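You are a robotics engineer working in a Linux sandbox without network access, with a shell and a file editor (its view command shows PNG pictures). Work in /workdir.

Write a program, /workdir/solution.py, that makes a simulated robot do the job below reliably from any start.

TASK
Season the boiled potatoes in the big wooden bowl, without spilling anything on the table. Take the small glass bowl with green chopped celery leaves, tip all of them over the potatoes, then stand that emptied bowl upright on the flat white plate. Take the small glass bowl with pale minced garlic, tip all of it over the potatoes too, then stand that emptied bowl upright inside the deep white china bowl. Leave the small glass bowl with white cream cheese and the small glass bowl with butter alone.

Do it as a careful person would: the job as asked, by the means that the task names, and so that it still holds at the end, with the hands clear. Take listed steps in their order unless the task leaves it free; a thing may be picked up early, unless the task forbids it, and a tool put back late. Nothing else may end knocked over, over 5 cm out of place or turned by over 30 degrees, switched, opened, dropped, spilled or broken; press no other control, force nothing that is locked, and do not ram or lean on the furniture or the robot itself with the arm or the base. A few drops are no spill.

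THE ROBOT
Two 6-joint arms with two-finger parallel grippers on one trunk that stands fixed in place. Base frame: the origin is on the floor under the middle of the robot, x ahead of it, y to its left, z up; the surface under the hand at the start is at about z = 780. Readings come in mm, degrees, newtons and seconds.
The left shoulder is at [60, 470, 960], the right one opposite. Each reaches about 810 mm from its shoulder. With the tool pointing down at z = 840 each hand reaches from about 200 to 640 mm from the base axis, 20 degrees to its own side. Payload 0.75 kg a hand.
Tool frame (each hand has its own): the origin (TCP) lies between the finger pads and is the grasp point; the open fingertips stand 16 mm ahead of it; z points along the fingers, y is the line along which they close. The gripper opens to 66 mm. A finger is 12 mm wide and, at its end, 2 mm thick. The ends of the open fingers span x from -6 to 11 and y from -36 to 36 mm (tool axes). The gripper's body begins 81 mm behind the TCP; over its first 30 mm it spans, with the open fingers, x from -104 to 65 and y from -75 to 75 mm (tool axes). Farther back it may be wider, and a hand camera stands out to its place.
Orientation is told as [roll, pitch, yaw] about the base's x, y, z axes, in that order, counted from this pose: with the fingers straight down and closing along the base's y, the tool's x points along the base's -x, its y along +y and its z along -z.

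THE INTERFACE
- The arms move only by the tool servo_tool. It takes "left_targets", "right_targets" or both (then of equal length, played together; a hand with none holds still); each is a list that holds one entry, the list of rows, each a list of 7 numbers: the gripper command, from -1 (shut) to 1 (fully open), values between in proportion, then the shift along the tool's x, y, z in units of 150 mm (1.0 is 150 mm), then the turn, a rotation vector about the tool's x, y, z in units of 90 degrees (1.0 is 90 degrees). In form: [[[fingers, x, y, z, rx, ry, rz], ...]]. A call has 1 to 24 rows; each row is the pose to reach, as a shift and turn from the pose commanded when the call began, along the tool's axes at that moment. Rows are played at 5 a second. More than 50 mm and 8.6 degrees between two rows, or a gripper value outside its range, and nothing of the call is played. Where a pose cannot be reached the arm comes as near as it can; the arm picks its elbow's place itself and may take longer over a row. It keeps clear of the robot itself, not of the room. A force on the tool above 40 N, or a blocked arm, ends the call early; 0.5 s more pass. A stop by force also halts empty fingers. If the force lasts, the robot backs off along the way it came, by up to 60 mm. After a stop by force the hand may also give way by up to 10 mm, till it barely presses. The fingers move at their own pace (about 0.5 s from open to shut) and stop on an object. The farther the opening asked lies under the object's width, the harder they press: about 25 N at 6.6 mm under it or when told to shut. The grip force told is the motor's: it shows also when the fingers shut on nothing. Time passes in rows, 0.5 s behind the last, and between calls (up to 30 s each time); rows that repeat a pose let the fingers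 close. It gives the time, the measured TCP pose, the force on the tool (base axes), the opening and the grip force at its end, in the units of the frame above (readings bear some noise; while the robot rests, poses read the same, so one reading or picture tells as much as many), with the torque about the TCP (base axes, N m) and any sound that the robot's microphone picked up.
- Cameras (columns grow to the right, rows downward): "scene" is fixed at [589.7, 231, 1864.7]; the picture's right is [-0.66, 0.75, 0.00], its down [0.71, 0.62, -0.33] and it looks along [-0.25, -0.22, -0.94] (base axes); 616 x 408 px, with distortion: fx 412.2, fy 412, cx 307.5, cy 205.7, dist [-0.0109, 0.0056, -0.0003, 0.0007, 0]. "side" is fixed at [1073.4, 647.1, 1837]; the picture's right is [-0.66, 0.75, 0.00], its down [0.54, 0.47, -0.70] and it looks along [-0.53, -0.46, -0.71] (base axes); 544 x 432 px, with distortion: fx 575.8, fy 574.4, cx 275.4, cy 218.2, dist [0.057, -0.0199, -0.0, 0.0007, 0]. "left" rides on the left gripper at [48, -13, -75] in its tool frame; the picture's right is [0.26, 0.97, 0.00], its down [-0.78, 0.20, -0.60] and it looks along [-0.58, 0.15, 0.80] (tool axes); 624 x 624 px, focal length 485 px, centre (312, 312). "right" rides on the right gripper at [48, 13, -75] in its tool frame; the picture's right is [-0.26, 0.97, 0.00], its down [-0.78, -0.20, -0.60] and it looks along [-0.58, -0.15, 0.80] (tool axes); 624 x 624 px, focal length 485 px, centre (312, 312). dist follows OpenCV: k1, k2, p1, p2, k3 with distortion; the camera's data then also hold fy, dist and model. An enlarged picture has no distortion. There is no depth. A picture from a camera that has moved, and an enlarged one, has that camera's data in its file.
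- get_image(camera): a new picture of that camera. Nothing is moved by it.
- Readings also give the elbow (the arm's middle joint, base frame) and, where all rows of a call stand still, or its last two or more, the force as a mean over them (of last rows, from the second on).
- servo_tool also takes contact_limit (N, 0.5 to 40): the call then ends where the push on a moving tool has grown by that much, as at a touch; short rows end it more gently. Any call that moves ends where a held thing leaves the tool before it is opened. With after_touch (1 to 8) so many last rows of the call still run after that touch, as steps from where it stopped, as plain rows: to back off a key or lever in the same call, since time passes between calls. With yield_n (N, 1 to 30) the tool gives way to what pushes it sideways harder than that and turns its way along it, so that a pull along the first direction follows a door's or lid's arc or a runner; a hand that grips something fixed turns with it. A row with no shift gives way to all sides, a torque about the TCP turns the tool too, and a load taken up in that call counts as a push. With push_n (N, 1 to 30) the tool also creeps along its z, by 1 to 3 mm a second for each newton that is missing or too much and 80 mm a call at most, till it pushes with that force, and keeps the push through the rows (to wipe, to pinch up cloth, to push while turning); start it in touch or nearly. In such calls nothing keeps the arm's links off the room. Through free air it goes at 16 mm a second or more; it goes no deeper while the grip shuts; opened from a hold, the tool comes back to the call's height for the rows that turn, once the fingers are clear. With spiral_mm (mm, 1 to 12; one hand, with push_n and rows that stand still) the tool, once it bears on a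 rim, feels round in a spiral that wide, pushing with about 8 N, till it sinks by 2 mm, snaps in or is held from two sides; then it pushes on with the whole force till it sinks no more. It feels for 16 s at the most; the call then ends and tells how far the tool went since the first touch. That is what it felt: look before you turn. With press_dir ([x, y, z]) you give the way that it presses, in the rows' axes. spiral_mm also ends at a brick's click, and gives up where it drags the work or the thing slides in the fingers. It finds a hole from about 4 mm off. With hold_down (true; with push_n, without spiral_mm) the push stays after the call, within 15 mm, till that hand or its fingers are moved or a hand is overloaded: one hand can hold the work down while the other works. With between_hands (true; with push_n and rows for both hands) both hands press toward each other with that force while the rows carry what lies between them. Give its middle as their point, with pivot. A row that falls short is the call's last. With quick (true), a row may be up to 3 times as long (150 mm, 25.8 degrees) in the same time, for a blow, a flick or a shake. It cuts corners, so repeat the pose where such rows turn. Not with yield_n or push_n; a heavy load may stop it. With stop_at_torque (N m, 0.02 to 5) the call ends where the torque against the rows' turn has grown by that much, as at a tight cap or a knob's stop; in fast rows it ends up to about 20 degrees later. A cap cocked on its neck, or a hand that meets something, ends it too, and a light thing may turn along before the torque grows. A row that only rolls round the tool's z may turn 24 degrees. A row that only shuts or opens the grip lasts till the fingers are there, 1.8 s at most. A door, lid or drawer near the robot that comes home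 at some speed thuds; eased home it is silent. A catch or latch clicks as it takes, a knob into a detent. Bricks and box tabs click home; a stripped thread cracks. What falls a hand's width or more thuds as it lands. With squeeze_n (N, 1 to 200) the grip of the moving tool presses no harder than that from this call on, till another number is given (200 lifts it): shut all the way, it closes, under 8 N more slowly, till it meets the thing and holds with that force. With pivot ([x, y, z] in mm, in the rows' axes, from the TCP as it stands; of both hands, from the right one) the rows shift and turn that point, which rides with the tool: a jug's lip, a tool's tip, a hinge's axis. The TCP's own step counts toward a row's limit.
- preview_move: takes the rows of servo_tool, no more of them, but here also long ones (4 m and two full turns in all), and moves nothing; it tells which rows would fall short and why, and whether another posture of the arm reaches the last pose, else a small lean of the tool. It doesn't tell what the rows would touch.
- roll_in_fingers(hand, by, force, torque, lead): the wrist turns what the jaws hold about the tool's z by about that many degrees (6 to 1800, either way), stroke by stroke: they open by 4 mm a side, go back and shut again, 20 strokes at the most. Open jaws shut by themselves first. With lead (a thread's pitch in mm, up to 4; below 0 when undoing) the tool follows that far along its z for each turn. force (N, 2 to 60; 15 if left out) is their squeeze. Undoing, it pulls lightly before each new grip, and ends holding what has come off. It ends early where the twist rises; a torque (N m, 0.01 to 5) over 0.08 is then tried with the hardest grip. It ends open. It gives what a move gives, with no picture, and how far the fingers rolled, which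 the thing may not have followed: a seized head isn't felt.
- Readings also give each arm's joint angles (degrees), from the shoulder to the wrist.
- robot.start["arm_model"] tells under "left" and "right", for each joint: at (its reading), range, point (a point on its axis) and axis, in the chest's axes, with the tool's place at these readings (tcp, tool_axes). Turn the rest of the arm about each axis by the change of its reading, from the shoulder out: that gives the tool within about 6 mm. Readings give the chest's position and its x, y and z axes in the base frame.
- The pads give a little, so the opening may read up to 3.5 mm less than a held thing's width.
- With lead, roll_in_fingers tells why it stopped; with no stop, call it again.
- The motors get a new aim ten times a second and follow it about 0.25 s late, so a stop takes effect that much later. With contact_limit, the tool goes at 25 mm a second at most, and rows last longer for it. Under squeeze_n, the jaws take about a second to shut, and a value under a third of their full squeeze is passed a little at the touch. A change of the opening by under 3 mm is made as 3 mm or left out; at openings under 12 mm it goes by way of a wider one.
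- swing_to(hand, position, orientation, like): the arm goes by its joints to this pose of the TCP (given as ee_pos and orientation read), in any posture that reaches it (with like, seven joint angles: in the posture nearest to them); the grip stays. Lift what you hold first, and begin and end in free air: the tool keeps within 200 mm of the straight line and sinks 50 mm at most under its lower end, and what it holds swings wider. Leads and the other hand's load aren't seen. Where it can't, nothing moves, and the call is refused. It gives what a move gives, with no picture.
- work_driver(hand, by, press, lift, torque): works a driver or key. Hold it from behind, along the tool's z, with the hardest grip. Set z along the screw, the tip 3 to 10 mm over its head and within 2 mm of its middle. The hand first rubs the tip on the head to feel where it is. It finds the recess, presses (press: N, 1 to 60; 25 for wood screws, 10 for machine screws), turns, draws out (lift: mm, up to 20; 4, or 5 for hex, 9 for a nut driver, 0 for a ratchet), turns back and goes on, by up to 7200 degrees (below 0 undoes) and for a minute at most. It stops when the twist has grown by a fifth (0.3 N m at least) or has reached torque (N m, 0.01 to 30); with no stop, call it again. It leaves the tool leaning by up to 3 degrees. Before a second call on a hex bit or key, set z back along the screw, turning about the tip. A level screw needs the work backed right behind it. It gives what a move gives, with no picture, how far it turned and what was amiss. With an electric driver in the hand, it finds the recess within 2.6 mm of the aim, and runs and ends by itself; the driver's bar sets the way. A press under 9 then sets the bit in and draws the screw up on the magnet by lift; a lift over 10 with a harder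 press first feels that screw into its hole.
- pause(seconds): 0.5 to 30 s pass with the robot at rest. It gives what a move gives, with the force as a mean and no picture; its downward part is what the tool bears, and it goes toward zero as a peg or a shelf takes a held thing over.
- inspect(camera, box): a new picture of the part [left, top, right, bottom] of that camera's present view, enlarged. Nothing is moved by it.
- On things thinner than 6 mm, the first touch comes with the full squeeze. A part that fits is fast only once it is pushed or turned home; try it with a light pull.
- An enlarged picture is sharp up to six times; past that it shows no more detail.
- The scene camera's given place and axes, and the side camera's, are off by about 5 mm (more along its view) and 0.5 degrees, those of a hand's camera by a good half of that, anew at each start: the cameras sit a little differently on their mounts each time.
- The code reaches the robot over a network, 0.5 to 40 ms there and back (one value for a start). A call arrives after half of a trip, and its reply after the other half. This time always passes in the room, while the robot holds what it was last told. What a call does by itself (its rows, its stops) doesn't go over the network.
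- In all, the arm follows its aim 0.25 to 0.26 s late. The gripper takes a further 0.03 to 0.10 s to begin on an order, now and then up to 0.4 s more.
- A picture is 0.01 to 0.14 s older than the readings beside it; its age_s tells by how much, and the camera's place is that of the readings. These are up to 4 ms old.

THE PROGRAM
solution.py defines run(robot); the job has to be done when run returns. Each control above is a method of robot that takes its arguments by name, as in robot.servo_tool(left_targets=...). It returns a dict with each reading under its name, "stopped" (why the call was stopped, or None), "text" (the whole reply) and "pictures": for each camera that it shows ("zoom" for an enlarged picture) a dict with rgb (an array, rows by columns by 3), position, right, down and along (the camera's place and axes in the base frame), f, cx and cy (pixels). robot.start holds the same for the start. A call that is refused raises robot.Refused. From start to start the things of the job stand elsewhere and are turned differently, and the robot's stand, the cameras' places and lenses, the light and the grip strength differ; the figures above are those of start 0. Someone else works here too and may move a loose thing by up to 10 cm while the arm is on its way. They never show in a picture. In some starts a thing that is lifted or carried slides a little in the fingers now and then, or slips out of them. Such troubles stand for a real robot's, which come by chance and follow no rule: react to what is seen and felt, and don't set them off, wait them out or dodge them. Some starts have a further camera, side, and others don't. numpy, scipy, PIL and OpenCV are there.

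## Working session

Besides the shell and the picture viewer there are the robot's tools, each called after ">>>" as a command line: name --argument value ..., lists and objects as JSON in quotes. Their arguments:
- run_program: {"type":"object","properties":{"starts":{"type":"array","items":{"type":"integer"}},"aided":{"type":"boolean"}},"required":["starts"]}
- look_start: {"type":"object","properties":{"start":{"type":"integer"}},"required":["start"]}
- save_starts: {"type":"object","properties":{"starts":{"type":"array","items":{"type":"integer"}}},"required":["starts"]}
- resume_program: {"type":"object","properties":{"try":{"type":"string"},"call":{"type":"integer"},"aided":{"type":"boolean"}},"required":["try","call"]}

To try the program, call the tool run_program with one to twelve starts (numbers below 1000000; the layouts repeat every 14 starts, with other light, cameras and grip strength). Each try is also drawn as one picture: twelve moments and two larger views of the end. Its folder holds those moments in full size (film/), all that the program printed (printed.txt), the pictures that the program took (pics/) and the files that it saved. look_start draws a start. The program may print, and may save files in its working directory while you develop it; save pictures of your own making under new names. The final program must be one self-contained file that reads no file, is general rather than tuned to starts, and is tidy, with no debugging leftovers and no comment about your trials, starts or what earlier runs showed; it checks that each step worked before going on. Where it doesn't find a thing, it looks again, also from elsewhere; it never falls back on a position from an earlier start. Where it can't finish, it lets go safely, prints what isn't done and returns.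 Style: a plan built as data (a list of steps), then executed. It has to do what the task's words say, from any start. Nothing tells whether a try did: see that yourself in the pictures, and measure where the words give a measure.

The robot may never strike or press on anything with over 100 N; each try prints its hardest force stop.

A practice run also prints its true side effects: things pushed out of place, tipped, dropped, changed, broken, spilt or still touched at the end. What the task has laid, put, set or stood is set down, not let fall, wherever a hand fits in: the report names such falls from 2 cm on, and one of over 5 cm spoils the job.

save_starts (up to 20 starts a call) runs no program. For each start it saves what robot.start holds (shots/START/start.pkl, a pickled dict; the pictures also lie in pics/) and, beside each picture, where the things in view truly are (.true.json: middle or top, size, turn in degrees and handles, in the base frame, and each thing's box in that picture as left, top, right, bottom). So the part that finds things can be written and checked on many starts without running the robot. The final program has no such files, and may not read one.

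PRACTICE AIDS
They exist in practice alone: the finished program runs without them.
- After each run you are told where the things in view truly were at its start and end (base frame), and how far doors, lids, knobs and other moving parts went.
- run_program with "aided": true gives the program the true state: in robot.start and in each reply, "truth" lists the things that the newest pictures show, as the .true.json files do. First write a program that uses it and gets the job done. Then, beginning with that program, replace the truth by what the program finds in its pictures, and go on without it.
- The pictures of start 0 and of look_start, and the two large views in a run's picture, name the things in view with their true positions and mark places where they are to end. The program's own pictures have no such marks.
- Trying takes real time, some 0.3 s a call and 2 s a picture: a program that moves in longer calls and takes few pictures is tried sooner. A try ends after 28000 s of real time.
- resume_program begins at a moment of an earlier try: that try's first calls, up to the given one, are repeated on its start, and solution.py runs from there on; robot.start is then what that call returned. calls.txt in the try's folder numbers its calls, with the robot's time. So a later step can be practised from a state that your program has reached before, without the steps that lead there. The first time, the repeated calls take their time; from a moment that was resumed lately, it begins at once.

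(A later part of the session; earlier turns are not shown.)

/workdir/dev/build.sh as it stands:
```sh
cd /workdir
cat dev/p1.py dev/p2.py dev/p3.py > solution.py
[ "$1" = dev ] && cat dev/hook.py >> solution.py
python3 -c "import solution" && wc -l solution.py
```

```bash
cd /workdir; cat dev/p2.py
```

```text
# ---------------------------------------------------------------- the arms

JAW_SPAN = 66.0
MOST_ROWS, MOST_TURN = 24, 8.5  # in a call, and between two rows
PARKED = np.array([-30.0, 5.0, 75.0, 0.0, 100.0, 60.0])
SAG = 30.0        # how far a rising hand stays under its command
STIFFNESS = 1.2   # N for each mm that a hand is kept from its command
SQUEEZE = 16.0    # N; a harder one would jerk a bowl that sags in the fingers, and toss its filling
TOUCH = 1.0       # N; so light a squeeze lets the fingers glide along a glass wall


class Linkage:
    """Kinematics of one arm: turntable, shoulder, elbow and a spherical wrist."""

    def __init__(self, model, chest, sense):
        points = np.array(model["point"]) + chest
        self.sense = sense
        self.shoulder = points[1]
        self.upper = np.linalg.norm(points[3] - points[1])
        self.fore = np.linalg.norm(points[5] - points[3])
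        self.hand = np.linalg.norm(np.array(model["tcp"]) + chest - points[5])
        lean = bearing((points[3] - points[1]) @ np.stack([UP, heading(sense * model["at"][0])], 1))
        self.crank = lean - model["at"][1]
        self.limits = np.delete(np.array(model["range"]), 2, 0)

    @staticmethod
    def forearm_axes(azimuth, rise):
        ahead = heading(azimuth) * np.cos(np.radians(rise)) + UP * np.sin(np.radians(rise))
        left = heading(azimuth + 90)
        return np.stack([np.cross(left, ahead), left, ahead], 1)

    def pose(self, q):
        azimuth, lean = self.sense * q[0], np.radians(q[1] + self.crank)
        elbow = self.shoulder + self.upper * (heading(azimuth) * np.sin(lean) + UP * np.cos(lean))
        forearm = self.forearm_axes(azimuth, 90 - q[1] - q[2])
        wrist = Rotation.from_euler("ZYZ", [self.sense * q[3], q[4], self.sense * q[5]], degrees=True)
        axes = forearm @ wrist.as_matrix()
        return elbow + self.fore * forearm[:, 2] + self.hand * axes[:, 2], axes

    def wrist(self, place, axes):
        """The wrist's place relative to the shoulder."""
        return place - self.hand * axes[:, 2] - self.shoulder

    def joints(self, place, axes):
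        """Joint angles with the elbow up and the wrist bent forward; None beyond reach."""
        wrist = self.wrist(place, axes)
        out, span = np.hypot(*wrist[:2]), np.linalg.norm(wrist)
        if not 60 < span < self.upper + self.fore - 2:
            return None
        lean = np.arctan2(out, wrist[2]) - np.arccos((self.upper ** 2 + span ** 2 - self.fore ** 2) / (2 * self.upper * span))
        rise = np.degrees(np.arctan2(wrist[2] - self.upper * np.cos(lean), out - self.upper * np.sin(lean)))
        m = self.forearm_axes(bearing(wrist), rise).T @ axes
        shoulder = np.degrees(lean) - self.crank
        return np.array([self.sense * bearing(wrist), shoulder, 90 - shoulder - rise, self.sense * bearing(m[:, 2]),
                         angle_between(m[:, 2], UP), self.sense * bearing([-m[2, 0], m[2, 1]])])

    def margin(self, poses):
        """Degrees that a run of close poses keeps from limits and singular postures; below 0 it fails."""
        q = [self.joints(*pose) for pose in poses]
        if any(row is None for row in q):
            return -1.0
        q = np.array(q)
        if np.abs(np.diff(q, axis=0)).max(initial=0) > 45:
            return -1.0
        return min((q - self.limits[:, 0]).min() - 6, (self.limits[:, 1] - q).min() - 6, q[:, 4].min() - 12, q[:, 2].min() - 12)


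class Arm:
    """One arm with its hand and camera. It keeps both the pose it read last and the pose it was told."""

    def __init__(self, robot, side):
        self.robot, self.side = robot, side
        self.sense = 1 if side == "right" else -1
        self.linkage = Linkage(robot.start["arm_model"][side], np.array(robot.start["chest position"]), self.sense)
        self.trim = np.eye(3)  # turn from the hand's axes as they are read to its true ones
        self.read(robot.start)
        self.told = self.pose
        self.gap = JAW_SPAN
        self.mount_shift, self.edge_fields = np.zeros(3), []
        self.rise = 0.0  # how much higher things are for this arm than they truly are

    def read(self, reply):
        self.place = np.array(reply[self.side + "_ee_pos"], float)
        self.axes = Rotation.from_euler("xyz", reply[self.side + "_orientation"], degrees=True).as_matrix() @ TOOL_DOWN @ self.trim
        self.joints = np.delete(np.array(reply[self.side + "_joint angles"], float), 2)
        self.force = np.array(reply[self.side + "_wrist_force"], float)
        self.opening = reply[self.side + "_opening"]

    @property
    def pose(self):
        return self.place, self.axes

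    def play(self, poses, **options):
        """Play the poses, one a row. A new call begins where the rows' rotation vectors would lie too far apart."""
        while poses:
            place, axes = self.told
            rows = np.array([[2 * self.gap / JAW_SPAN - 1, *(self.trim @ axes.T @ (p - place) / 150),
                              *(self.trim @ turn_vector(axes.T @ r) / 90)] for p, r in poses[:MOST_ROWS]])
            leaps = 90 * np.linalg.norm(np.diff(rows[:, 4:], axis=0), axis=1) > MOST_TURN
            count = 1 + int(np.append(leaps, True).argmax())
            reply = self.robot.servo_tool(**{self.side + "_targets": [rows[:count].tolist()]}, **options)
            self.read(reply)
            if reply["stopped"]:
                self.told = self.pose
                raise Setback(f"the {self.side} arm was stopped: {reply['stopped']}")
            self.told, poses = poses[count - 1], poses[count:]

    def follow(self, poses, stride=25.0, twist=7.0):
        self.play(subdivide(self.told, poses, stride, twist))

    def shift(self, offset, stride=25.0):
        self.follow([(self.told[0] + offset, self.told[1])], stride)

    def steer(self, place, axes, stride=12.0):
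        """Bring the pose as read to this one, allowing for how far the arm now trails its command."""
        self.follow([(self.told[0] + place - self.place, axes @ self.axes.T @ self.told[1])], stride)

    def swing(self, joints):
        """Go by the joints to a posture, in an arch over the table."""
        shares = np.linspace(0, 1, int(np.abs(joints - self.joints).max() / 2) + 2)[1:]
        arch = np.array([0, -min(10.0, np.abs(joints - self.joints).max() / 6), 0, 0, 0, 0])
        fine = [self.linkage.pose(self.joints + s * (joints - self.joints) + np.sin(np.pi * s) * arch) for s in shares]
        fine = [(place, axes @ self.trim) for place, axes in fine]
        poses = [self.told]
        for pose, following in zip(fine, fine[1:] + [None]):
            if following is None or len(subdivide(poses[-1], [following], 40.0, 8.0)) > 1:
                poses.append(pose)
        self.follow(poses[1:], 40.0, 8.0)

    def swing_to(self, place, axes):
        joints = self.linkage.joints(place, axes @ self.trim.T)
        if joints is None:
            raise Setback(f"the {self.side} arm can't reach there")
        self.swing(joints)

    def park(self):
        """Swing aside, out of the fixed cameras' view of the table."""
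        if np.abs(self.joints - PARKED).max() > 12:
            self.gap = JAW_SPAN
            self.swing(PARKED)

    def resistance(self):
        """Grows, in mm of spring, as something keeps the hand from sinking."""
        return (self.place[2] - self.told[0][2] + self.force[2] / STIFFNESS) / 2

    def set_jaws(self, gap):
        self.gap = gap
        self.play([self.told] * 4, squeeze_n=200.0)

    def shut_jaws(self, squeeze):
        self.gap = 0.0
        self.play([self.told] * 7, squeeze_n=squeeze)

    def calibrate(self, picture):
        """Learn how the camera sits on its mount from all pictures of the open fingers; their backgrounds cancel out."""
        view = View(picture)
        self.edge_fields.append(edge_field(view.rgb, view.masked == 0, 0.1))
        score, shift = match_fingers(view, np.mean(self.edge_fields, 0), *self.pose)
        if score > 0.3:
            self.mount_shift = shift

    def level(self, seen_up):
        """Correct the hand's axes by a thing that stands upright but looks tilted; gives the correcting turn."""
        correction = turn(np.degrees(np.cross(seen_up, UP)))
        change = self.axes.T @ correction @ self.axes
        self.trim, self.axes, self.told = self.trim @ change, self.axes @ change, (self.told[0], self.told[1] @ change)
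        return correction

    def look(self):
        picture = dict(self.robot.get_image(camera=self.side)["pictures"][self.side])
        correction = self.axes @ self.trim @ self.axes.T
        picture["position"] = self.place + correction @ (picture["position"] - self.place)
        picture.update({axis: correction @ picture[axis] for axis in ("right", "down", "along")})
        if self.opening > JAW_SPAN - 1:
            self.calibrate(picture)
        return View(picture, self.mount_shift)

    def look_past_fingers(self):
        view = self.look()
        view.mask_fingers(*self.pose, self.opening)
        return view


# ---------------------------------------------------------------- planning the poses

# Corner points of the hand behind the fingers, in tool axes: finger roots, rail, both camera housings, wrist.
HAND_BODY = np.array([[x, y * sense, z] for sense in (1, -1) for x, y, z in (
    (-20, 40, -65), (35, 40, -65), (-22, 75, -81), (25, 75, -81), (-22, 75, -111), (25, 75, -111), (-22, 38, -81),
    (65, 25, -75), (65, 25, -111), (-63, 22, -105), (-104, 22, -93), (-113, 22, -116), (-85, 22, -135),
    (-35, 35, -150), (35, 35, -150), (-35, 35, -200), (35, 35, -200))], float)
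# Points on the backs of the fingers, as they stand when they come and go.
FINGER_BACKS = np.array([[x, y * sense, z] for sense in (1, -1) for x in (-12, 12) for y, z in ((34, -28), (39, -58))], float)
STAND_FRONT, STAND_TOP = 175.0, 840.0  # the shelf that bears the arms
PAD = np.array([2.0, 0.0, 0.0])        # middle of the finger pads, in tool axes
GRIP_DEPTH = 10.0                      # of the grasp point under the rim
HOVER, NEAR = 105.0, 45.0              # heights over the grasp from which the hand looks
LIP = 25.0                             # of a glass bowl's lowest point over the wooden bowl's rim
FULL_TILT = 140.0                      # at which everything slides down a glass bowl's wall


def clearance(points, obstacles):
    """Least distance of points from the table, the stand and upright cylinders (x, y, radius, top)."""
    room = min(points[:, 2].min() - TABLE,
               np.hypot(np.maximum(points[:, 0] - STAND_FRONT, 0), np.maximum(points[:, 2] - STAND_TOP, 0)).min())
    for x, y, radius, top in obstacles:
        beside, above = apart(points, np.array([x, y, 0.0])) - radius, points[:, 2] - top
        outside = np.hypot(np.maximum(beside, 0), np.maximum(above, 0))
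        room = min(room, np.where(outside > 0, outside, np.maximum(beside, above)).min())
    return room


def hand_clearance(place, axes, obstacles):
    return clearance(place + np.concatenate([HAND_BODY, FINGER_BACKS]) @ axes.T, obstacles)


def carry_height(start, end, obstacles):
    """Height of a glass rim at which the bowl clears what stands along its way."""
    way = np.linspace(start, end, 30)
    tops = [top for x, y, radius, top in obstacles if apart(way, np.array([x, y, 0.0])).min() < radius + GLASS_RADIUS + 25]
    return max(tops + [TABLE + 60]) + GLASS_HEIGHT + 30


class Grip:
    """A pinch of a glass bowl's wall, that deep under the rim. The fingers point straight down the wall,
    so that the pads lie flat on it and the squeeze can't twist the bowl."""

    def __init__(self, sense, depth=GRIP_DEPTH, flare=GLASS_FLARE):
        self.sense, self.depth = sense, depth
        self.level = turn([sense * flare, 0.0, 0.0]) @ turn(180 * UP) @ TOOL_DOWN  # tool axes for a level bowl at azimuth 0
        pinched = (GLASS_RADIUS - 2.5) * heading(-90 * sense) + depth * self.level[:, 2]
        self.centre, self.axis = PAD - pinched @ self.level, UP @ self.level  # of the rim, in tool axes

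    def as_slid(self, view, place, axes):
        """This grip, or a shallower one where a hand's picture shows that the bowl has slid."""
        arc = (GLASS_RADIUS - 2) * np.array([heading(-self.sense * angle) for angle in np.arange(64, 26, -0.35)])
        arc = self.rim(place, axes) + arc @ self.level @ axes.T + self.depth * axes[:, 2]
        score, depth = match_held_rim(view, arc, -axes[:, 2])
        return Grip(self.sense, depth) if score > 0.22 and depth < self.depth - 3 else self

    def upright(self, rim, azimuth):
        """The hand's pose for an upright bowl at rim, with the camera's side toward azimuth."""
        return self.holding(rim, turn(UP * azimuth) @ self.level)

    def holding(self, rim, axes):
        return rim - axes @ self.centre, axes

    def landing(self, rim, azimuth, tight):
        """The pose for setting the bowl down at rim; where it is tight, the hand leans in over the bowl."""
        place, axes = self.upright(rim, azimuth)
        if not tight:
            return place, axes
        inward = unit(FLAT * (rim - place))
        lean = turn(5 * np.cross(UP, inward))
        edge = rim - GLASS_HEIGHT * UP + GLASS_FOOT * inward
        return edge + lean @ (place - edge) + 4 * inward, lean @ axes

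    def overlooking(self, rim, azimuth):
        """The pose from which the camera sees a standing bowl between the open fingers."""
        axes = turn(UP * azimuth) @ self.level
        return rim - axes @ [-27.0, -6.0 * self.sense, HOVER + 5], axes

    def rim(self, place, axes):
        return place + axes @ self.centre

    def azimuth(self, axes):
        return bearing((axes @ self.level.T)[:, 0])


def choose_azimuth(arm, grip, rim, obstacles, start=None):
    """The best azimuth for an upright bowl at rim, with the fingers about on its near side; None if there is none."""
    toward = bearing(rim - arm.linkage.shoulder)
    best = (-np.inf, None)
    for swerve in range(-160, -15, 5):
        azimuth = toward + arm.sense * swerve
        low, high = grip.upright(rim, azimuth), grip.overlooking(rim, azimuth)
        way = subdivide(start, [high], 30.0, 8.0) if start else [high]
        margin = arm.linkage.margin(way + subdivide(high, [low], 30.0, 8.0))
        room = hand_clearance(*low, obstacles)
        if margin >= 0 and room >= -5:
            best = max(best, (min(room, 22) + min(margin, 15) - 0.1 * abs(swerve + 80), azimuth))
    return best[1]


def pour_poses(arm, grip, aim, azimuth, spin, roll, obstacles):
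    """Poses that turn the bowl over with its lip above aim, and how far the stream falls short of aim.
    The fingers come to point toward azimuth, and the bowl spins under them, so that nothing runs past them.
    At last the upturned bowl rolls about its axis, so that what has caught on its lip comes off."""
    course = [(tilt, spin * (1 - np.exp(-tilt / 38))) for tilt in FULL_TILT * np.linspace(0, 1, 25) ** 1.3]
    course += [(FULL_TILT, course[-1][1] + rolled) for rolled in np.linspace(0, roll, 9)[1:]]
    poses, shortfall = [], 0.0
    for tilt, spun in course:
        axes = turn(heading(azimuth - 90) * tilt) @ turn(UP * (azimuth - arm.sense * (90 + spun))) @ grip.level
        axis = axes @ grip.axis
        slope = np.hypot(*axis[:2])
        hang = max(GLASS_RADIUS * slope, GLASS_HEIGHT * axis[2] + (GLASS_FOOT + 6) * slope)
        rim = aim + UP * (LIP + hang + SAG * max(axis[2], 0)) - FLAT * axis * (10 + GLASS_RADIUS * axis[2])
        place = rim - axes @ grip.centre
        for _ in range(3):
            place = place + UP * max(0.0, 25 - hand_clearance(place, axes, obstacles))
        wrist = arm.linkage.wrist(place, axes)
        reach = np.sqrt(max((arm.linkage.upper + arm.linkage.fore - 45) ** 2 - wrist[2] ** 2, 0))
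        short = max(0.0, np.hypot(*wrist[:2]) - reach)
        poses.append((place - short * unit(FLAT * wrist), axes))
        shortfall = max(shortfall, short - 1.5 * max(0.0, 65 - tilt))
    return poses, shortfall


def choose_pour(arm, grip, aim, obstacles, start):
    """The best run of poses from an upright bowl to one turned over above aim; None if there is none."""
    toward = bearing(aim - arm.linkage.shoulder)
    best = (-np.inf, None)
    for swerve, spin, roll in product((20, 28, 36, 44), (175, 150, 125), (55, -55, 25)):
        poses, shortfall = pour_poses(arm, grip, aim, toward + arm.sense * swerve, spin, roll, obstacles)
        margin = arm.linkage.margin(subdivide(start, poses[:1], 30.0, 8.0) + poses)
        height = np.mean([place[2] for place, _ in poses])
        merit = min(margin, 10) - 0.3 * shortfall - 0.2 * height + 0.1 * spin + 0.5 * abs(roll)
        if margin >= 0 and shortfall < 80 and merit > best[0]:
            best = (merit, poses)
    return best[1]
```

```bash
cd /workdir; cat dev/p3.py; cat dev/hook.py; cat dev/fault2.py
```

```text
# ---------------------------------------------------------------- finding things

TABLE_MIDDLE = np.array([480.0, 20.0, TABLE])
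TILES = [np.array([x, y, FILL_Z]) for x in (360.0, 640.0) for y in (-300.0, 30.0, 360.0)]
LOOKOUTS = np.array([[61.0, 5.0, 67.0, -3.0, 101.0, 20.0],  # postures from which a hand's camera overlooks the table
                     [54.0, 0.0, 73.0, 0.0, 107.0, 54.0],
                     [37.0, -18.0, 92.0, 0.0, 107.0, 37.0]])


class Scene:
    """Where the middles of the rims are, as the fixed cameras tell."""

    def __init__(self, robot, arms):
        self.robot, self.arms = robot, arms
        self.cameras = [name for name in ("scene", "side") if name in robot.start["pictures"]]
        self.places = {}
        self.bystanders = []     # spoon and jug as cylinders, with x and y counted from the wooden bowl
        self.bias = np.zeros(3)  # from a place in these pictures to the same place for the hands

    def look(self, camera):
        return View(self.robot.get_image(camera=camera)["pictures"][camera])

    def enlarge(self, camera, wide, centre, half):
        corners = wide.project(centre + 1.1 * half * spokes(UP, 12))
        low = np.clip(corners.min(0), 0, wide.size - 20)
        high = np.clip(corners.max(0), low + 20, wide.size)
        reply = self.robot.inspect(camera=camera, box=[int(v) for v in (*low, *high)])
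        return View(reply["pictures"]["zoom"], white=wide.white)

    def hand_views(self):
        """Pictures that the free hands take from high over the table."""
        for arm in self.arms:
            for lookout in LOOKOUTS if arm.gap > 0 else []:
                arm.swing(lookout)
                view = arm.look_past_fingers()
                arm.park()
                yield view, TABLE_MIDDLE, 520

    def wide_views(self):
        for camera in self.cameras:
            yield self.look(camera), TABLE_MIDDLE, 520
        yield from self.hand_views()

    def close_views(self, tiles):
        for camera in self.cameras:
            wide = self.look(camera)
            for tile in tiles:
                yield self.enlarge(camera, wide, tile, 215), tile, 200
        yield from self.hand_views()

    def find_vessels(self, vessels):
        missing = list(vessels)
        for view, centre, reach in self.wide_views():
            for vessel in list(missing):
                score, place = match_vessel(view, vessel, at_height(centre, vessel.rim_z), reach, least=0.75)
                if score > 0.66:
                    self.places[vessel] = place
                    missing.remove(vessel)
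                    if vessel is WOOD:
                        self.bystanders = self.find_bystanders(view, place) or self.bystanders
            if not missing:
                return
        raise Setback(f"the {missing[0].name} isn't to be seen")

    @staticmethod
    def find_bystanders(view, wood):
        """The spoon that leans in the wooden bowl, and the jug beside it."""
        grid, image, valid = view.plan(wood + 25 * UP, 260, 2.0)
        spoon = (grid - wood)[colour_mask("purple", image, view.white) & valid]
        cells = np.unique(np.round(spoon[:, :2] / 15), axis=0) * 15
        found = [(x, y, 16.0, WOOD.rim_z + 20 + 0.6 * np.clip(np.hypot(x, y) - WOOD.radius, -50, 75)) for x, y in cells]
        score, jug = match_vessel(view, JUG, at_height(wood, JUG.rim_z), 260)
        return found + ([(*(jug - wood)[:2], 100.0, TABLE + 120)] if score > 0.55 else [])

    def find_filled(self, glass, hint):
        for view, centre, reach in self.close_views(sorted(TILES, key=lambda tile: apart(tile, hint))):
            share, patch = match_filling(view, glass, centre, reach, self.places[WOOD])
            if share > 0.6:
                score, place = match_ring(view, at_height(patch, glass.rim_z), 25)
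                if score > 0.45:
                    self.places[glass] = place
                    return
        raise Setback(f"the {glass.name} isn't to be seen")

    def find_emptied(self, glass, hint, reach):
        for view, _, _ in self.close_views([hint]):
            score, place = match_ring(view, hint, reach)
            if score > 0.4:
                self.places[glass] = place
                return
        raise Setback(f"the emptied {glass.name} isn't to be seen")

    def still_there(self, vessel):
        """Whether a vessel that a hand partly hides shows where it was."""
        for camera in self.cameras:
            score, place = match_vessel(self.look(camera), vessel, self.places[vessel], 120)
            if score > 0.3:
                return apart(place, self.places[vessel]) < (15 if camera == self.cameras[0] else 35)
        return False

    def offset(self, arm):
        return self.bias + arm.rise * UP

    def place(self, vessel, arm):
        return self.places[vessel] + self.offset(arm)

    def obstacles(self, arm, *but):
        """All that stands about, as cylinders (x, y, radius, top) where that arm will meet them."""
        wood = self.places[WOOD]
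        cylinders = [(*place[:2], vessel.radius + 2, place[2]) for vessel, place in self.places.items() if vessel not in but]
        cylinders += [(wood[0] + x, wood[1] + y, radius, top) for x, y, radius, top in self.bystanders]
        return np.array(cylinders) + np.insert(self.offset(arm), 2, 0.0)


# ---------------------------------------------------------------- doing the steps

WIDE_GAP, SLIM_GAP, NARROW_GAP = 34.0, 16.0, 7.0  # openings of the jaws on the way in and out
EMPTY_JAWS = 1.0                                  # a glass wall keeps them wider than this
SAFE_DEPTH = -1.0                                 # a shallower pinch won't do for tipping, nor for feeling a floor
ATTEMPTS = 6


@dataclass
class Bowl:
    """How far the work on one glass bowl has got."""
    arm: Arm = None
    grip: Grip = None          # while it is held
    origin: np.ndarray = None  # where the hand took it from
    takings: int = 0
    tippings: int = 0
    emptied: bool = False
    leftovers: bool = False
    stood: bool = False
    checked: bool = False


class Job:
    def __init__(self, robot):
        self.arms = [Arm(robot, side) for side in ("right", "left")]
        for arm in self.arms:
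            if arm.side in robot.start["pictures"]:
                arm.calibrate(robot.start["pictures"][arm.side])
        self.scene = Scene(robot, self.arms)
        self.bowls = {step.glass: Bowl() for step in PLAN}

    def due(self, step):
        bowl = self.bowls[step.glass]
        done = {"take": bowl.grip is not None or bowl.stood, "tip": bowl.emptied, "stand": bowl.stood, "check": bowl.checked}
        return not done[step.action]

    # ---- take

    def take(self, step):
        glass, target, bowl, scene = step.glass, step.target, self.bowls[step.glass], self.scene
        before = scene.places.get(glass)
        for arm in self.arms:
            arm.park()
        scene.find_vessels([WOOD, PLATE, CHINA])
        if bowl.tippings:
            scene.find_emptied(glass, at_height(before, glass.rim_z), 110)
        else:
            scene.find_filled(glass, scene.places[target] if before is None else before)
        seen = scene.places[glass]
        arm = bowl.arm = min(self.arms, key=lambda a: sum(apart(a.linkage.shoulder, scene.places[v]) for v in (glass, target)))
        housed = apart(seen, scene.places[target]) < target.radius - GLASS_FOOT
        guess = scene.place(glass, arm) + housed * target.floor * UP
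        grip = Grip(arm.sense)
        azimuth = choose_azimuth(arm, grip, guess, scene.obstacles(arm, glass, target if housed else None))
        if azimuth is None:
            raise Setback(f"there is no room for the hand at the {glass.name}")
        arm.gap = JAW_SPAN
        arm.swing_to(*grip.overlooking(guess, azimuth))

        view = arm.look()
        rim, axis = self.spot_glass(view, guess, 50)
        seen_twice = before is not None and apart(before, seen) < 6
        if apart(rim, guess) > 28 and not seen_twice:
            raise Setback(f"the {glass.name} isn't where it was seen")
        if housed and bowl.emptied and not self.judge_stood(step, view, rim):
            return
        if not housed:
            rim = arm.place + arm.level(axis) @ (rim - arm.place)
        tight = housed and target.tight
        try:
            rim = self.pinch(arm, azimuth, rim, tight, glass.leafy and not bowl.tippings)
        except Setback:
            if tight and bowl.leftovers:  # the last bits aren't worth upsetting it
                bowl.emptied = bowl.stood = True
            raise
        if not bowl.tippings:
            scene.bias, arm.rise = FLAT * (rim - seen), rim[2] - glass.rim_z
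        bowl.grip, bowl.origin = Grip(arm.sense, rim[2] - arm.place[2]), rim
        bowl.takings += 1

    @staticmethod
    def spot_glass(view, guess, reach):
        """The middle and axis of a standing glass bowl's rim, as a hand's camera shows it from above."""
        score, centre = match_glass(view, guess, reach, 0.12)
        share, centre, axis = fit_glass(view, centre, 8.0)
        if score < 0.25 or share < 0.25 or angle_between(axis, UP) > 14:
            raise Setback("no upright glass bowl shows under the hand")
        return centre, axis

    @staticmethod
    def track_glass(view, rim, reach):
        """The middle of that rim from close by, where the fingers hide much of it; None if it doesn't show."""
        score, centre = match_glass(view, rim, reach, 0.0)
        share, centre, _ = fit_glass(view, centre, 0.4)
        return centre if min(score, share) > 0.15 else None

    def pinch(self, arm, azimuth, rim, tight, leafy):
        """Come down with a finger on either side of the wall, and shut them; gives the rim's last place.
        The jaws narrow while their tips are above the filling. Above leaves they close lightly and glide
        down the wall, since a leaf that got between finger and wall would be flicked out."""
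        grip = Grip(arm.sense, flare=GLASS_FLARE - 6 * tight)

        def come_to(*heights):
            place, axes = grip.upright(rim, azimuth)
            for height in heights:
                arm.steer(place - height * axes[:, 2], axes)

        arm.gap = SLIM_GAP if tight else WIDE_GAP
        come_to(NEAR + 20, NEAR)
        rim = self.track_glass(arm.look(), rim, 14)
        if rim is None:
            raise Setback("the glass bowl no longer shows under the hand")
        come_to(NEAR - 15, 15)
        closer = self.track_glass(arm.look(), rim, 10)
        rim = rim if closer is None else closer
        place, axes = grip.upright(rim, azimuth)
        if abs((place - arm.place) @ axes[:, 1]) > 5:
            come_to(13)
        arm.set_jaws(NARROW_GAP)
        if leafy:
            come_to(9)
            arm.shut_jaws(TOUCH)
            come_to(3, -1)
        else:
            come_to(6, 0)
        arm.shut_jaws(SQUEEZE)
        if not EMPTY_JAWS < arm.opening < NARROW_GAP or arm.place[2] > place[2] + 8:
            raise Setback("the fingers didn't get the glass bowl's wall")
        return rim

    def carry(self, glass, place, axes):
        """Take the bowl to that pose of the hand, above what stands between."""
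        bowl = self.bowls[glass]
        arm, grip = bowl.arm, bowl.grip
        start, end = grip.rim(*arm.pose), grip.rim(place, axes)
        height = carry_height(start, end, self.scene.obstacles(arm, glass)) + SAG
        first = grip.upright(at_height(start, max(height, start[2])), grip.azimuth(arm.axes))
        arm.follow([first, (place + max(0.0, height - end[2]) * UP, axes), (place, axes)])
        self.watch_grip(glass)

    def watch_grip(self, glass):
        """Make sure that the bowl is still held, and see how far it has slid in the fingers."""
        bowl = self.bowls[glass]
        if bowl.arm.opening < EMPTY_JAWS:
            raise Setback(f"the {glass.name} has slipped out of the fingers")
        bowl.grip = bowl.grip.as_slid(bowl.arm.look(), *bowl.arm.pose)

    def confirm_from_aside(self, glass, vessel, pose):
        """Hold the bowl aside while that vessel is found anew, and come back to the pose if it hasn't moved."""
        bowl, before = self.bowls[glass], self.scene.places[vessel]
        arm = bowl.arm
        aside = at_height(arm.linkage.shoulder + 470 * heading(-5 * arm.sense), TABLE + 200)
        self.carry(glass, *bowl.grip.upright(aside, -65 * arm.sense))
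        self.scene.find_vessels([vessel])
        if apart(before, self.scene.places[vessel]) > 8:
            raise Setback(f"the {vessel.name} wasn't where it had been seen")
        self.carry(glass, *pose)

    def put_back(self, glass):
        bowl = self.bowls[glass]
        arm = bowl.arm
        azimuth = choose_azimuth(arm, bowl.grip, bowl.origin, self.scene.obstacles(arm, glass), arm.pose)
        azimuth = bowl.grip.azimuth(arm.axes) if azimuth is None else azimuth
        self.carry(glass, *bowl.grip.upright(bowl.origin + HOVER * UP, azimuth))
        self.set_down(glass, bowl.origin, azimuth)

    # ---- tip

    def tip(self, step):
        glass, bowl, scene = step.glass, self.bowls[step.glass], self.scene
        arm = bowl.arm
        poses = choose_pour(arm, bowl.grip, scene.place(step.target, arm), scene.obstacles(arm, glass), arm.pose)
        if poses is None:
            raise Setback(f"the arm can't tip the {glass.name} over the potatoes")
        self.carry(glass, *poses[0])
        if bowl.grip.depth < SAFE_DEPTH and bowl.takings < 3:
            self.put_back(glass)
            raise Setback(f"the {glass.name} has slid in the fingers")
        if not scene.still_there(step.target):
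            self.confirm_from_aside(glass, step.target, poses[0])
        try:
            arm.follow(poses, stride=20.0, twist=7.0)
            place, axes = poses[-1]
            arm.play([(place + lift * UP, axes) for lift in (0, 0, 14, -6, 14, -6, 14, 0, 0)])
            bowl.tippings += 1
            bowl.emptied, bowl.leftovers = True, False
        finally:
            reached = np.argmin([np.linalg.norm(turn_vector(arm.axes.T @ axes)) for _, axes in poses])
            arm.follow([(place + SAG * UP, axes) for place, axes in poses[reached::-1]], stride=30.0, twist=8.0)

    # ---- stand

    def stand(self, step):
        glass, target, bowl, scene = step.glass, step.target, self.bowls[step.glass], self.scene
        arm = bowl.arm
        seat = (target.floor + GLASS_HEIGHT - target.height) * UP
        goal = scene.place(target, arm)
        azimuth = choose_azimuth(arm, bowl.grip, goal + seat, scene.obstacles(arm, glass, target), arm.pose)
        if azimuth is None:
            raise Setback(f"there is no room for the hand at the {target.name}")
        leaning = turn(-28 * heading(azimuth + 90)) @ bowl.grip.upright(goal, azimuth)[1]
        lookout = bowl.grip.holding(at_height(goal, TABLE + arm.rise + 150), leaning)
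        self.carry(glass, *lookout)
        view = arm.look_past_fingers()
        view.mask(view.project(bowl.grip.rim(*arm.pose) + (GLASS_RADIUS + 2) * spokes(arm.axes @ bowl.grip.axis, 60)))
< truncated lines 320-327 >
...ace(glass, arm), 30)[0])
        if flaw:
            raise Setback(flaw)

    def judge_stood(self, step, view, rim):
        """Accept an upright bowl at its place, as the hand's camera shows it from above, or tell what has to be mended."""
        glass, target, bowl = step.glass, step.target, self.bowls[step.glass]
        around = at_height(rim, rim[2] + target.height - target.floor - GLASS_HEIGHT)
        score, seen = match_vessel(view, target, around, target.room + 35, step=1.0, least=0.3)
        if score > 0.45 and apart(rim, seen) > target.room + 9 and bowl.takings < 4:
            return f"the {glass.name} stands off the middle of the {target.name}"
        bowl.leftovers = shows_leftovers(view, glass, rim)
        if bowl.leftovers and bowl.tippings < (2 if target.tight else 3):
            bowl.emptied = False
            return f"something is left in the {glass.name}"
        bowl.stood = True
        return None

    def set_down(self, glass, rim, azimuth, tight=False):
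        """Lower the bowl till it bears, let go, draw the fingers out and come to overlook it.
        A bowl that hangs by the fingertips would tip before it bore, so it goes by height alone."""
        bowl = self.bowls[glass]
        arm = bowl.arm
        for height in (75, 40, 22):
            arm.steer(*bowl.grip.landing(rim + height * UP, azimuth, tight))
            self.watch_grip(glass)
        grip = bowl.grip
        seated = grip.landing(rim, azimuth, tight)[0][2]
        free = [min(arm.resistance(), 6.0)]
        while arm.resistance() < np.median(free) + 4.2 and (grip.depth > SAFE_DEPTH or arm.place[2] > seated + 1):
            free.append(arm.resistance())
            if len(free) > 14:
                raise Setback("the glass bowl met nothing to stand on")
            arm.shift(-4 * UP)
        if arm.place[2] > seated + 27:
            raise Setback("the glass bowl met something too soon")
        rim = grip.rim(*arm.pose)
        arm.shift((arm.resistance() - np.median(free)) * UP)
        bowl.grip, self.scene.places[glass] = None, rim - self.scene.offset(arm)
        self.withdraw(arm)
        arm.steer(*grip.overlooking(rim, azimuth), stride=20.0)

    @staticmethod
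    def withdraw(arm):
        """Open the jaws a little and draw them back along the fingers, then open them wide."""
        arm.set_jaws(max(arm.gap, SLIM_GAP))
        arm.shift(-(SAG + NEAR) * arm.axes[:, 2], stride=10.0)
        arm.gap = JAW_SPAN

    # ---- check

    def check(self, step):
        bowl, scene = self.bowls[step.glass], self.scene
        for arm in self.arms:
            arm.park()
        scene.find_vessels([step.target])
        seat = at_height(scene.places[step.target], step.glass.rim_z + step.target.floor)
        try:
            scene.find_emptied(step.glass, seat, step.target.room + 20)
        except Setback:
            bowl.stood = False
            raise
        bowl.checked = True

    # ---- when something has gone wrong

    def recover(self):
        """Note a bowl that has got away, and bring the empty hands up into free air."""
        for glass, bowl in self.bowls.items():
            if bowl.grip is not None and bowl.arm.opening < EMPTY_JAWS:
                self.scene.places[glass] = at_height(bowl.grip.rim(*bowl.arm.pose) - self.scene.bias, glass.rim_z)
                bowl.grip = None
        for arm in self.arms:
            if arm.gap < JAW_SPAN and not any(bowl.grip and bowl.arm is arm for bowl in self.bowls.values()):
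                self.withdraw(arm)
                arm.shift((HOVER - NEAR) * UP)

    def clear_hands(self):
        """Put a bowl that is still held back where it came from, and swing the arms aside."""
        for glass, bowl in self.bowls.items():
            if bowl.grip is not None:
                self.put_back(glass)
        for arm in self.arms:
            arm.park()


def attempt(robot, action, *arguments):
    """Run an action; print what went wrong with it and tell whether it worked."""
    try:
        action(*arguments)
        return True
    except (Setback, robot.Refused) as trouble:
        print(f"Trouble: {trouble}.")
        return False


def run(robot):
    job = Job(robot)
    failures = dict.fromkeys(PLAN, 0)
    while (step := next(filter(job.due, PLAN), None)) is not None and failures[step] < ATTEMPTS:
        if not attempt(robot, getattr(job, step.action), step):
            failures[step] += 1
            attempt(robot, job.recover)
    for _ in range(3):
        if attempt(robot, job.clear_hands):
            break
        attempt(robot, job.recover)
    undone = [step.words for step in PLAN if job.due(step)]
    undone += [f"get the last bits out of the {glass.name}" for glass, bowl in job.bowls.items() if bowl.leftovers]
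    print(f"Not done: {'; '.join(undone)}." if undone else "Both bowls are emptied over the potatoes and stand in their places.")


# ================= development logging (not part of the final program)
import pickle as _pk, time as _tm, traceback as _tb
np.set_printoptions(suppress=True, linewidth=220, precision=1)
_L=[]; _S={'n':0,'pic':None}
def _log(*a): _L.append(' '.join(str(x) for x in a))
def _fmt(r):
    if isinstance(r,tuple): return ' '.join(_fmt(x) for x in r)
    if isinstance(r,(float,np.floating)): return '%.2f'%r
    if isinstance(r,np.ndarray) and r.shape==(3,) and abs(np.linalg.norm(r)-1)<1e-3: return 'ax'+str((np.degrees(np.arcsin(r))[:2]).round(1))
    return str(r)
def _wrap(name,show=lambda a:''):
    f=globals()[name]
    def g(*a,**k):
        r=f(*a,**k); _log('   ',name,show(a),_fmt(r)); return r
    globals()[name]=g
_wrap('match_vessel',lambda a:a[1].name+' guess '+str(a[2])); _wrap('match_filling',lambda a:a[1].name); _wrap('match_ring'); _wrap('match_glass',lambda a:'guess '+str(a[1])); _wrap('fit_glass'); _wrap('match_fingers'); _wrap('choose_azimuth'); _wrap('shows_leftovers'); _wrap('match_held_rim')
_play=Arm.play
def _play2(self,poses,**k):
    try: _play(self,poses,**k)
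    finally: _log('  #%d %s n%d'%(_S['n'],self.side[0],len(poses)),self.place,'lag',self.place-self.told[0],turn_vector(self.axes@self.told[1].T),'F',self.force,'gap %.1f'%self.opening,'q',self.joints.round(),'res %.1f'%self.resistance(),'t %.0f'%_S.get('t',0))
Arm.play=_play2
for _n in ('take','tip','stand','check','recover','clear_hands','put_back','confirm_from_aside'):
    def _mk(n):
        f=getattr(Job,n)
        def g(self,*a):
            _log('==',n,(getattr(a[0],"words",None) or a[0].name) if a else '')
            try: return f(self,*a)
            except Exception as e: _log('!!',repr(e)); raise
        setattr(Job,n,g)
    _mk(_n)
_slid=Grip.as_slid
def _slid2(self,*a):
    r=_slid(self,*a); _log('    grip %.1f -> %.1f'%(self.depth,r.depth)); return r
_land=Grip.landing
def _land2(self,*a):
    r=_land(self,*a); _log('    landing %.1f'%r[0][2]); return r
Grip.landing=_land2
Grip.as_slid=_slid2
class _Proxy:
    def __init__(s,r): s._r=r; s.start=r.start; s.Refused=r.Refused; s.D=[]; s.last=r.start
    def __getattr__(s,n):
        f=getattr(s._r,n)
        def g(**k):
            _S['n']+=1; r=f(**k)
            if 'clock' in r: _S['t']=r['clock']; s.last=r
            if r.get('stopped') or 'ound' in r.get('text','') or 'thud' in r.get('text',''): _log('  TEXT',r.get('stopped'),[l for l in r['text'].split('\n') if 'ound' in l or 'thud' in l or 'stop' in l])
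            if n in('get_image','inspect'):
                T=[(t['name'].split()[-2][:5] if t['name']!='side plate' else 'plate',t['centre'],t['tilt']) for t in r.get('truth') or [] if t['name'] in('small glass bowl','wooden bowl','side plate','serving dish')]
                _log('  #%d PIC'%_S['n'],n,k['camera'],' '.join('%s%s/%s'%(a,[int(v) for v in b],c) for a,b,c in T).replace(', ',','))
                p=next(iter(r['pictures'].values()))
                s.D.append((_S['n'],k['camera'],{a:b for a,b in p.items() if a!='rgb'},cv2.imencode('.png',np.asarray(p['rgb']))[1],{a:b for a,b in s.last.items() if a not in('pictures','text','truth')},r.get('truth')))
            return r
        return g
_run=run
def run(robot):
    p=_Proxy(robot)
    try: _run(p)
    except Exception: _log(_tb.format_exc()); print(_tb.format_exc()[-600:])
    open('log.txt','w').write('\n'.join(_L)+'\n'); _pk.dump(p.D,open('pics.pkl','wb'))

_F2={}
_run4=run
def run(robot):
    V=open('/workdir/tmp/variants').read().split(); open('/workdir/tmp/variants','w').write(' '.join(V[1:])); print('FAULT',V[0])
    _F2.clear(); _F2.update({k:int(n) for k,n in (f.split(':') for f in V[0].split('+'))}); _run4(robot)
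_wd=Job.withdraw
def _wd2(arm):
    if _F2.get('stop'+arm.side[0]):
        _F2['stop'+arm.side[0]]-=1; arm.set_jaws(SLIM_GAP); arm.told=arm.pose; raise Setback('injected stop')
    _wd(arm)
Job.withdraw=staticmethod(_wd2)
_sl=shows_leftovers
def shows_leftovers(view,glass,rim):
    k='left'+glass.name[0]
    if _F2.get(k): _F2[k]-=1; return True
    return _sl(view,glass,rim)
_sd=Job.set_down
def _sd2(self,glass,rim,azimuth,tight=False):
    if _F2.get('off') and not tight: _F2['off']-=1; rim=rim+[24,-48,3]
    return _sd(self,glass,rim,azimuth,tight)
Job.set_down=_sd2
```

```bash
cd /workdir; sed -n 250,275p dev/p3.py; sh dev/build.sh dev; cat dev/lg.sh
```

```text
        height = carry_height(start, end, self.scene.obstacles(arm, glass)) + SAG
        first = grip.upright(at_height(start, max(height, start[2])), grip.azimuth(arm.axes))
        arm.follow([first, (place + max(0.0, height - end[2]) * UP, axes), (place, axes)])
        self.watch_grip(glass)

    def watch_grip(self, glass):
        """Make sure that the bowl is still held, and see how far it has slid in the fingers."""
        bowl = self.bowls[glass]
        if bowl.arm.opening < EMPTY_JAWS:
            raise Setback(f"the {glass.name} has slipped out of the fingers")
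        bowl.grip = bowl.grip.as_slid(bowl.arm.look(), *bowl.arm.pose)

    def confirm_from_aside(self, glass, vessel, pose):
        """Hold the bowl aside while that vessel is found anew, and come back to the pose if it hasn't moved."""
        bowl, before = self.bowls[glass], self.scene.places[vessel]
        arm = bowl.arm
        aside = at_height(arm.linkage.shoulder + 470 * heading(-5 * arm.sense), TABLE + 200)
        self.carry(glass, *bowl.grip.upright(aside, -65 * arm.sense))
        self.scene.find_vessels([vessel])
        if apart(before, self.scene.places[vessel]) > 8:
            raise Setback(f"the {vessel.name} wasn't where it had been seen")
        self.carry(glass, *pose)

    def put_back(self, glass):
        bowl = self.bowls[glass]
        arm = bowl.arm
1215 solution.py
sed -E 's/woode\[[^ ]* //; s/get_image //; s/ servi.*//; s/ plate\[.*//; s/ q \[[^]]*\]//; s/\[ +/[/g; s/ +/ /g; s/(lag \[[^]]*\]) \[[^]]*\]/\1/; s/ guess \[[^]]*\]//' /workdir/runs/$1/log.txt | cut -c1-150 | sed -n "${2:-1},${3:-200}p"
```

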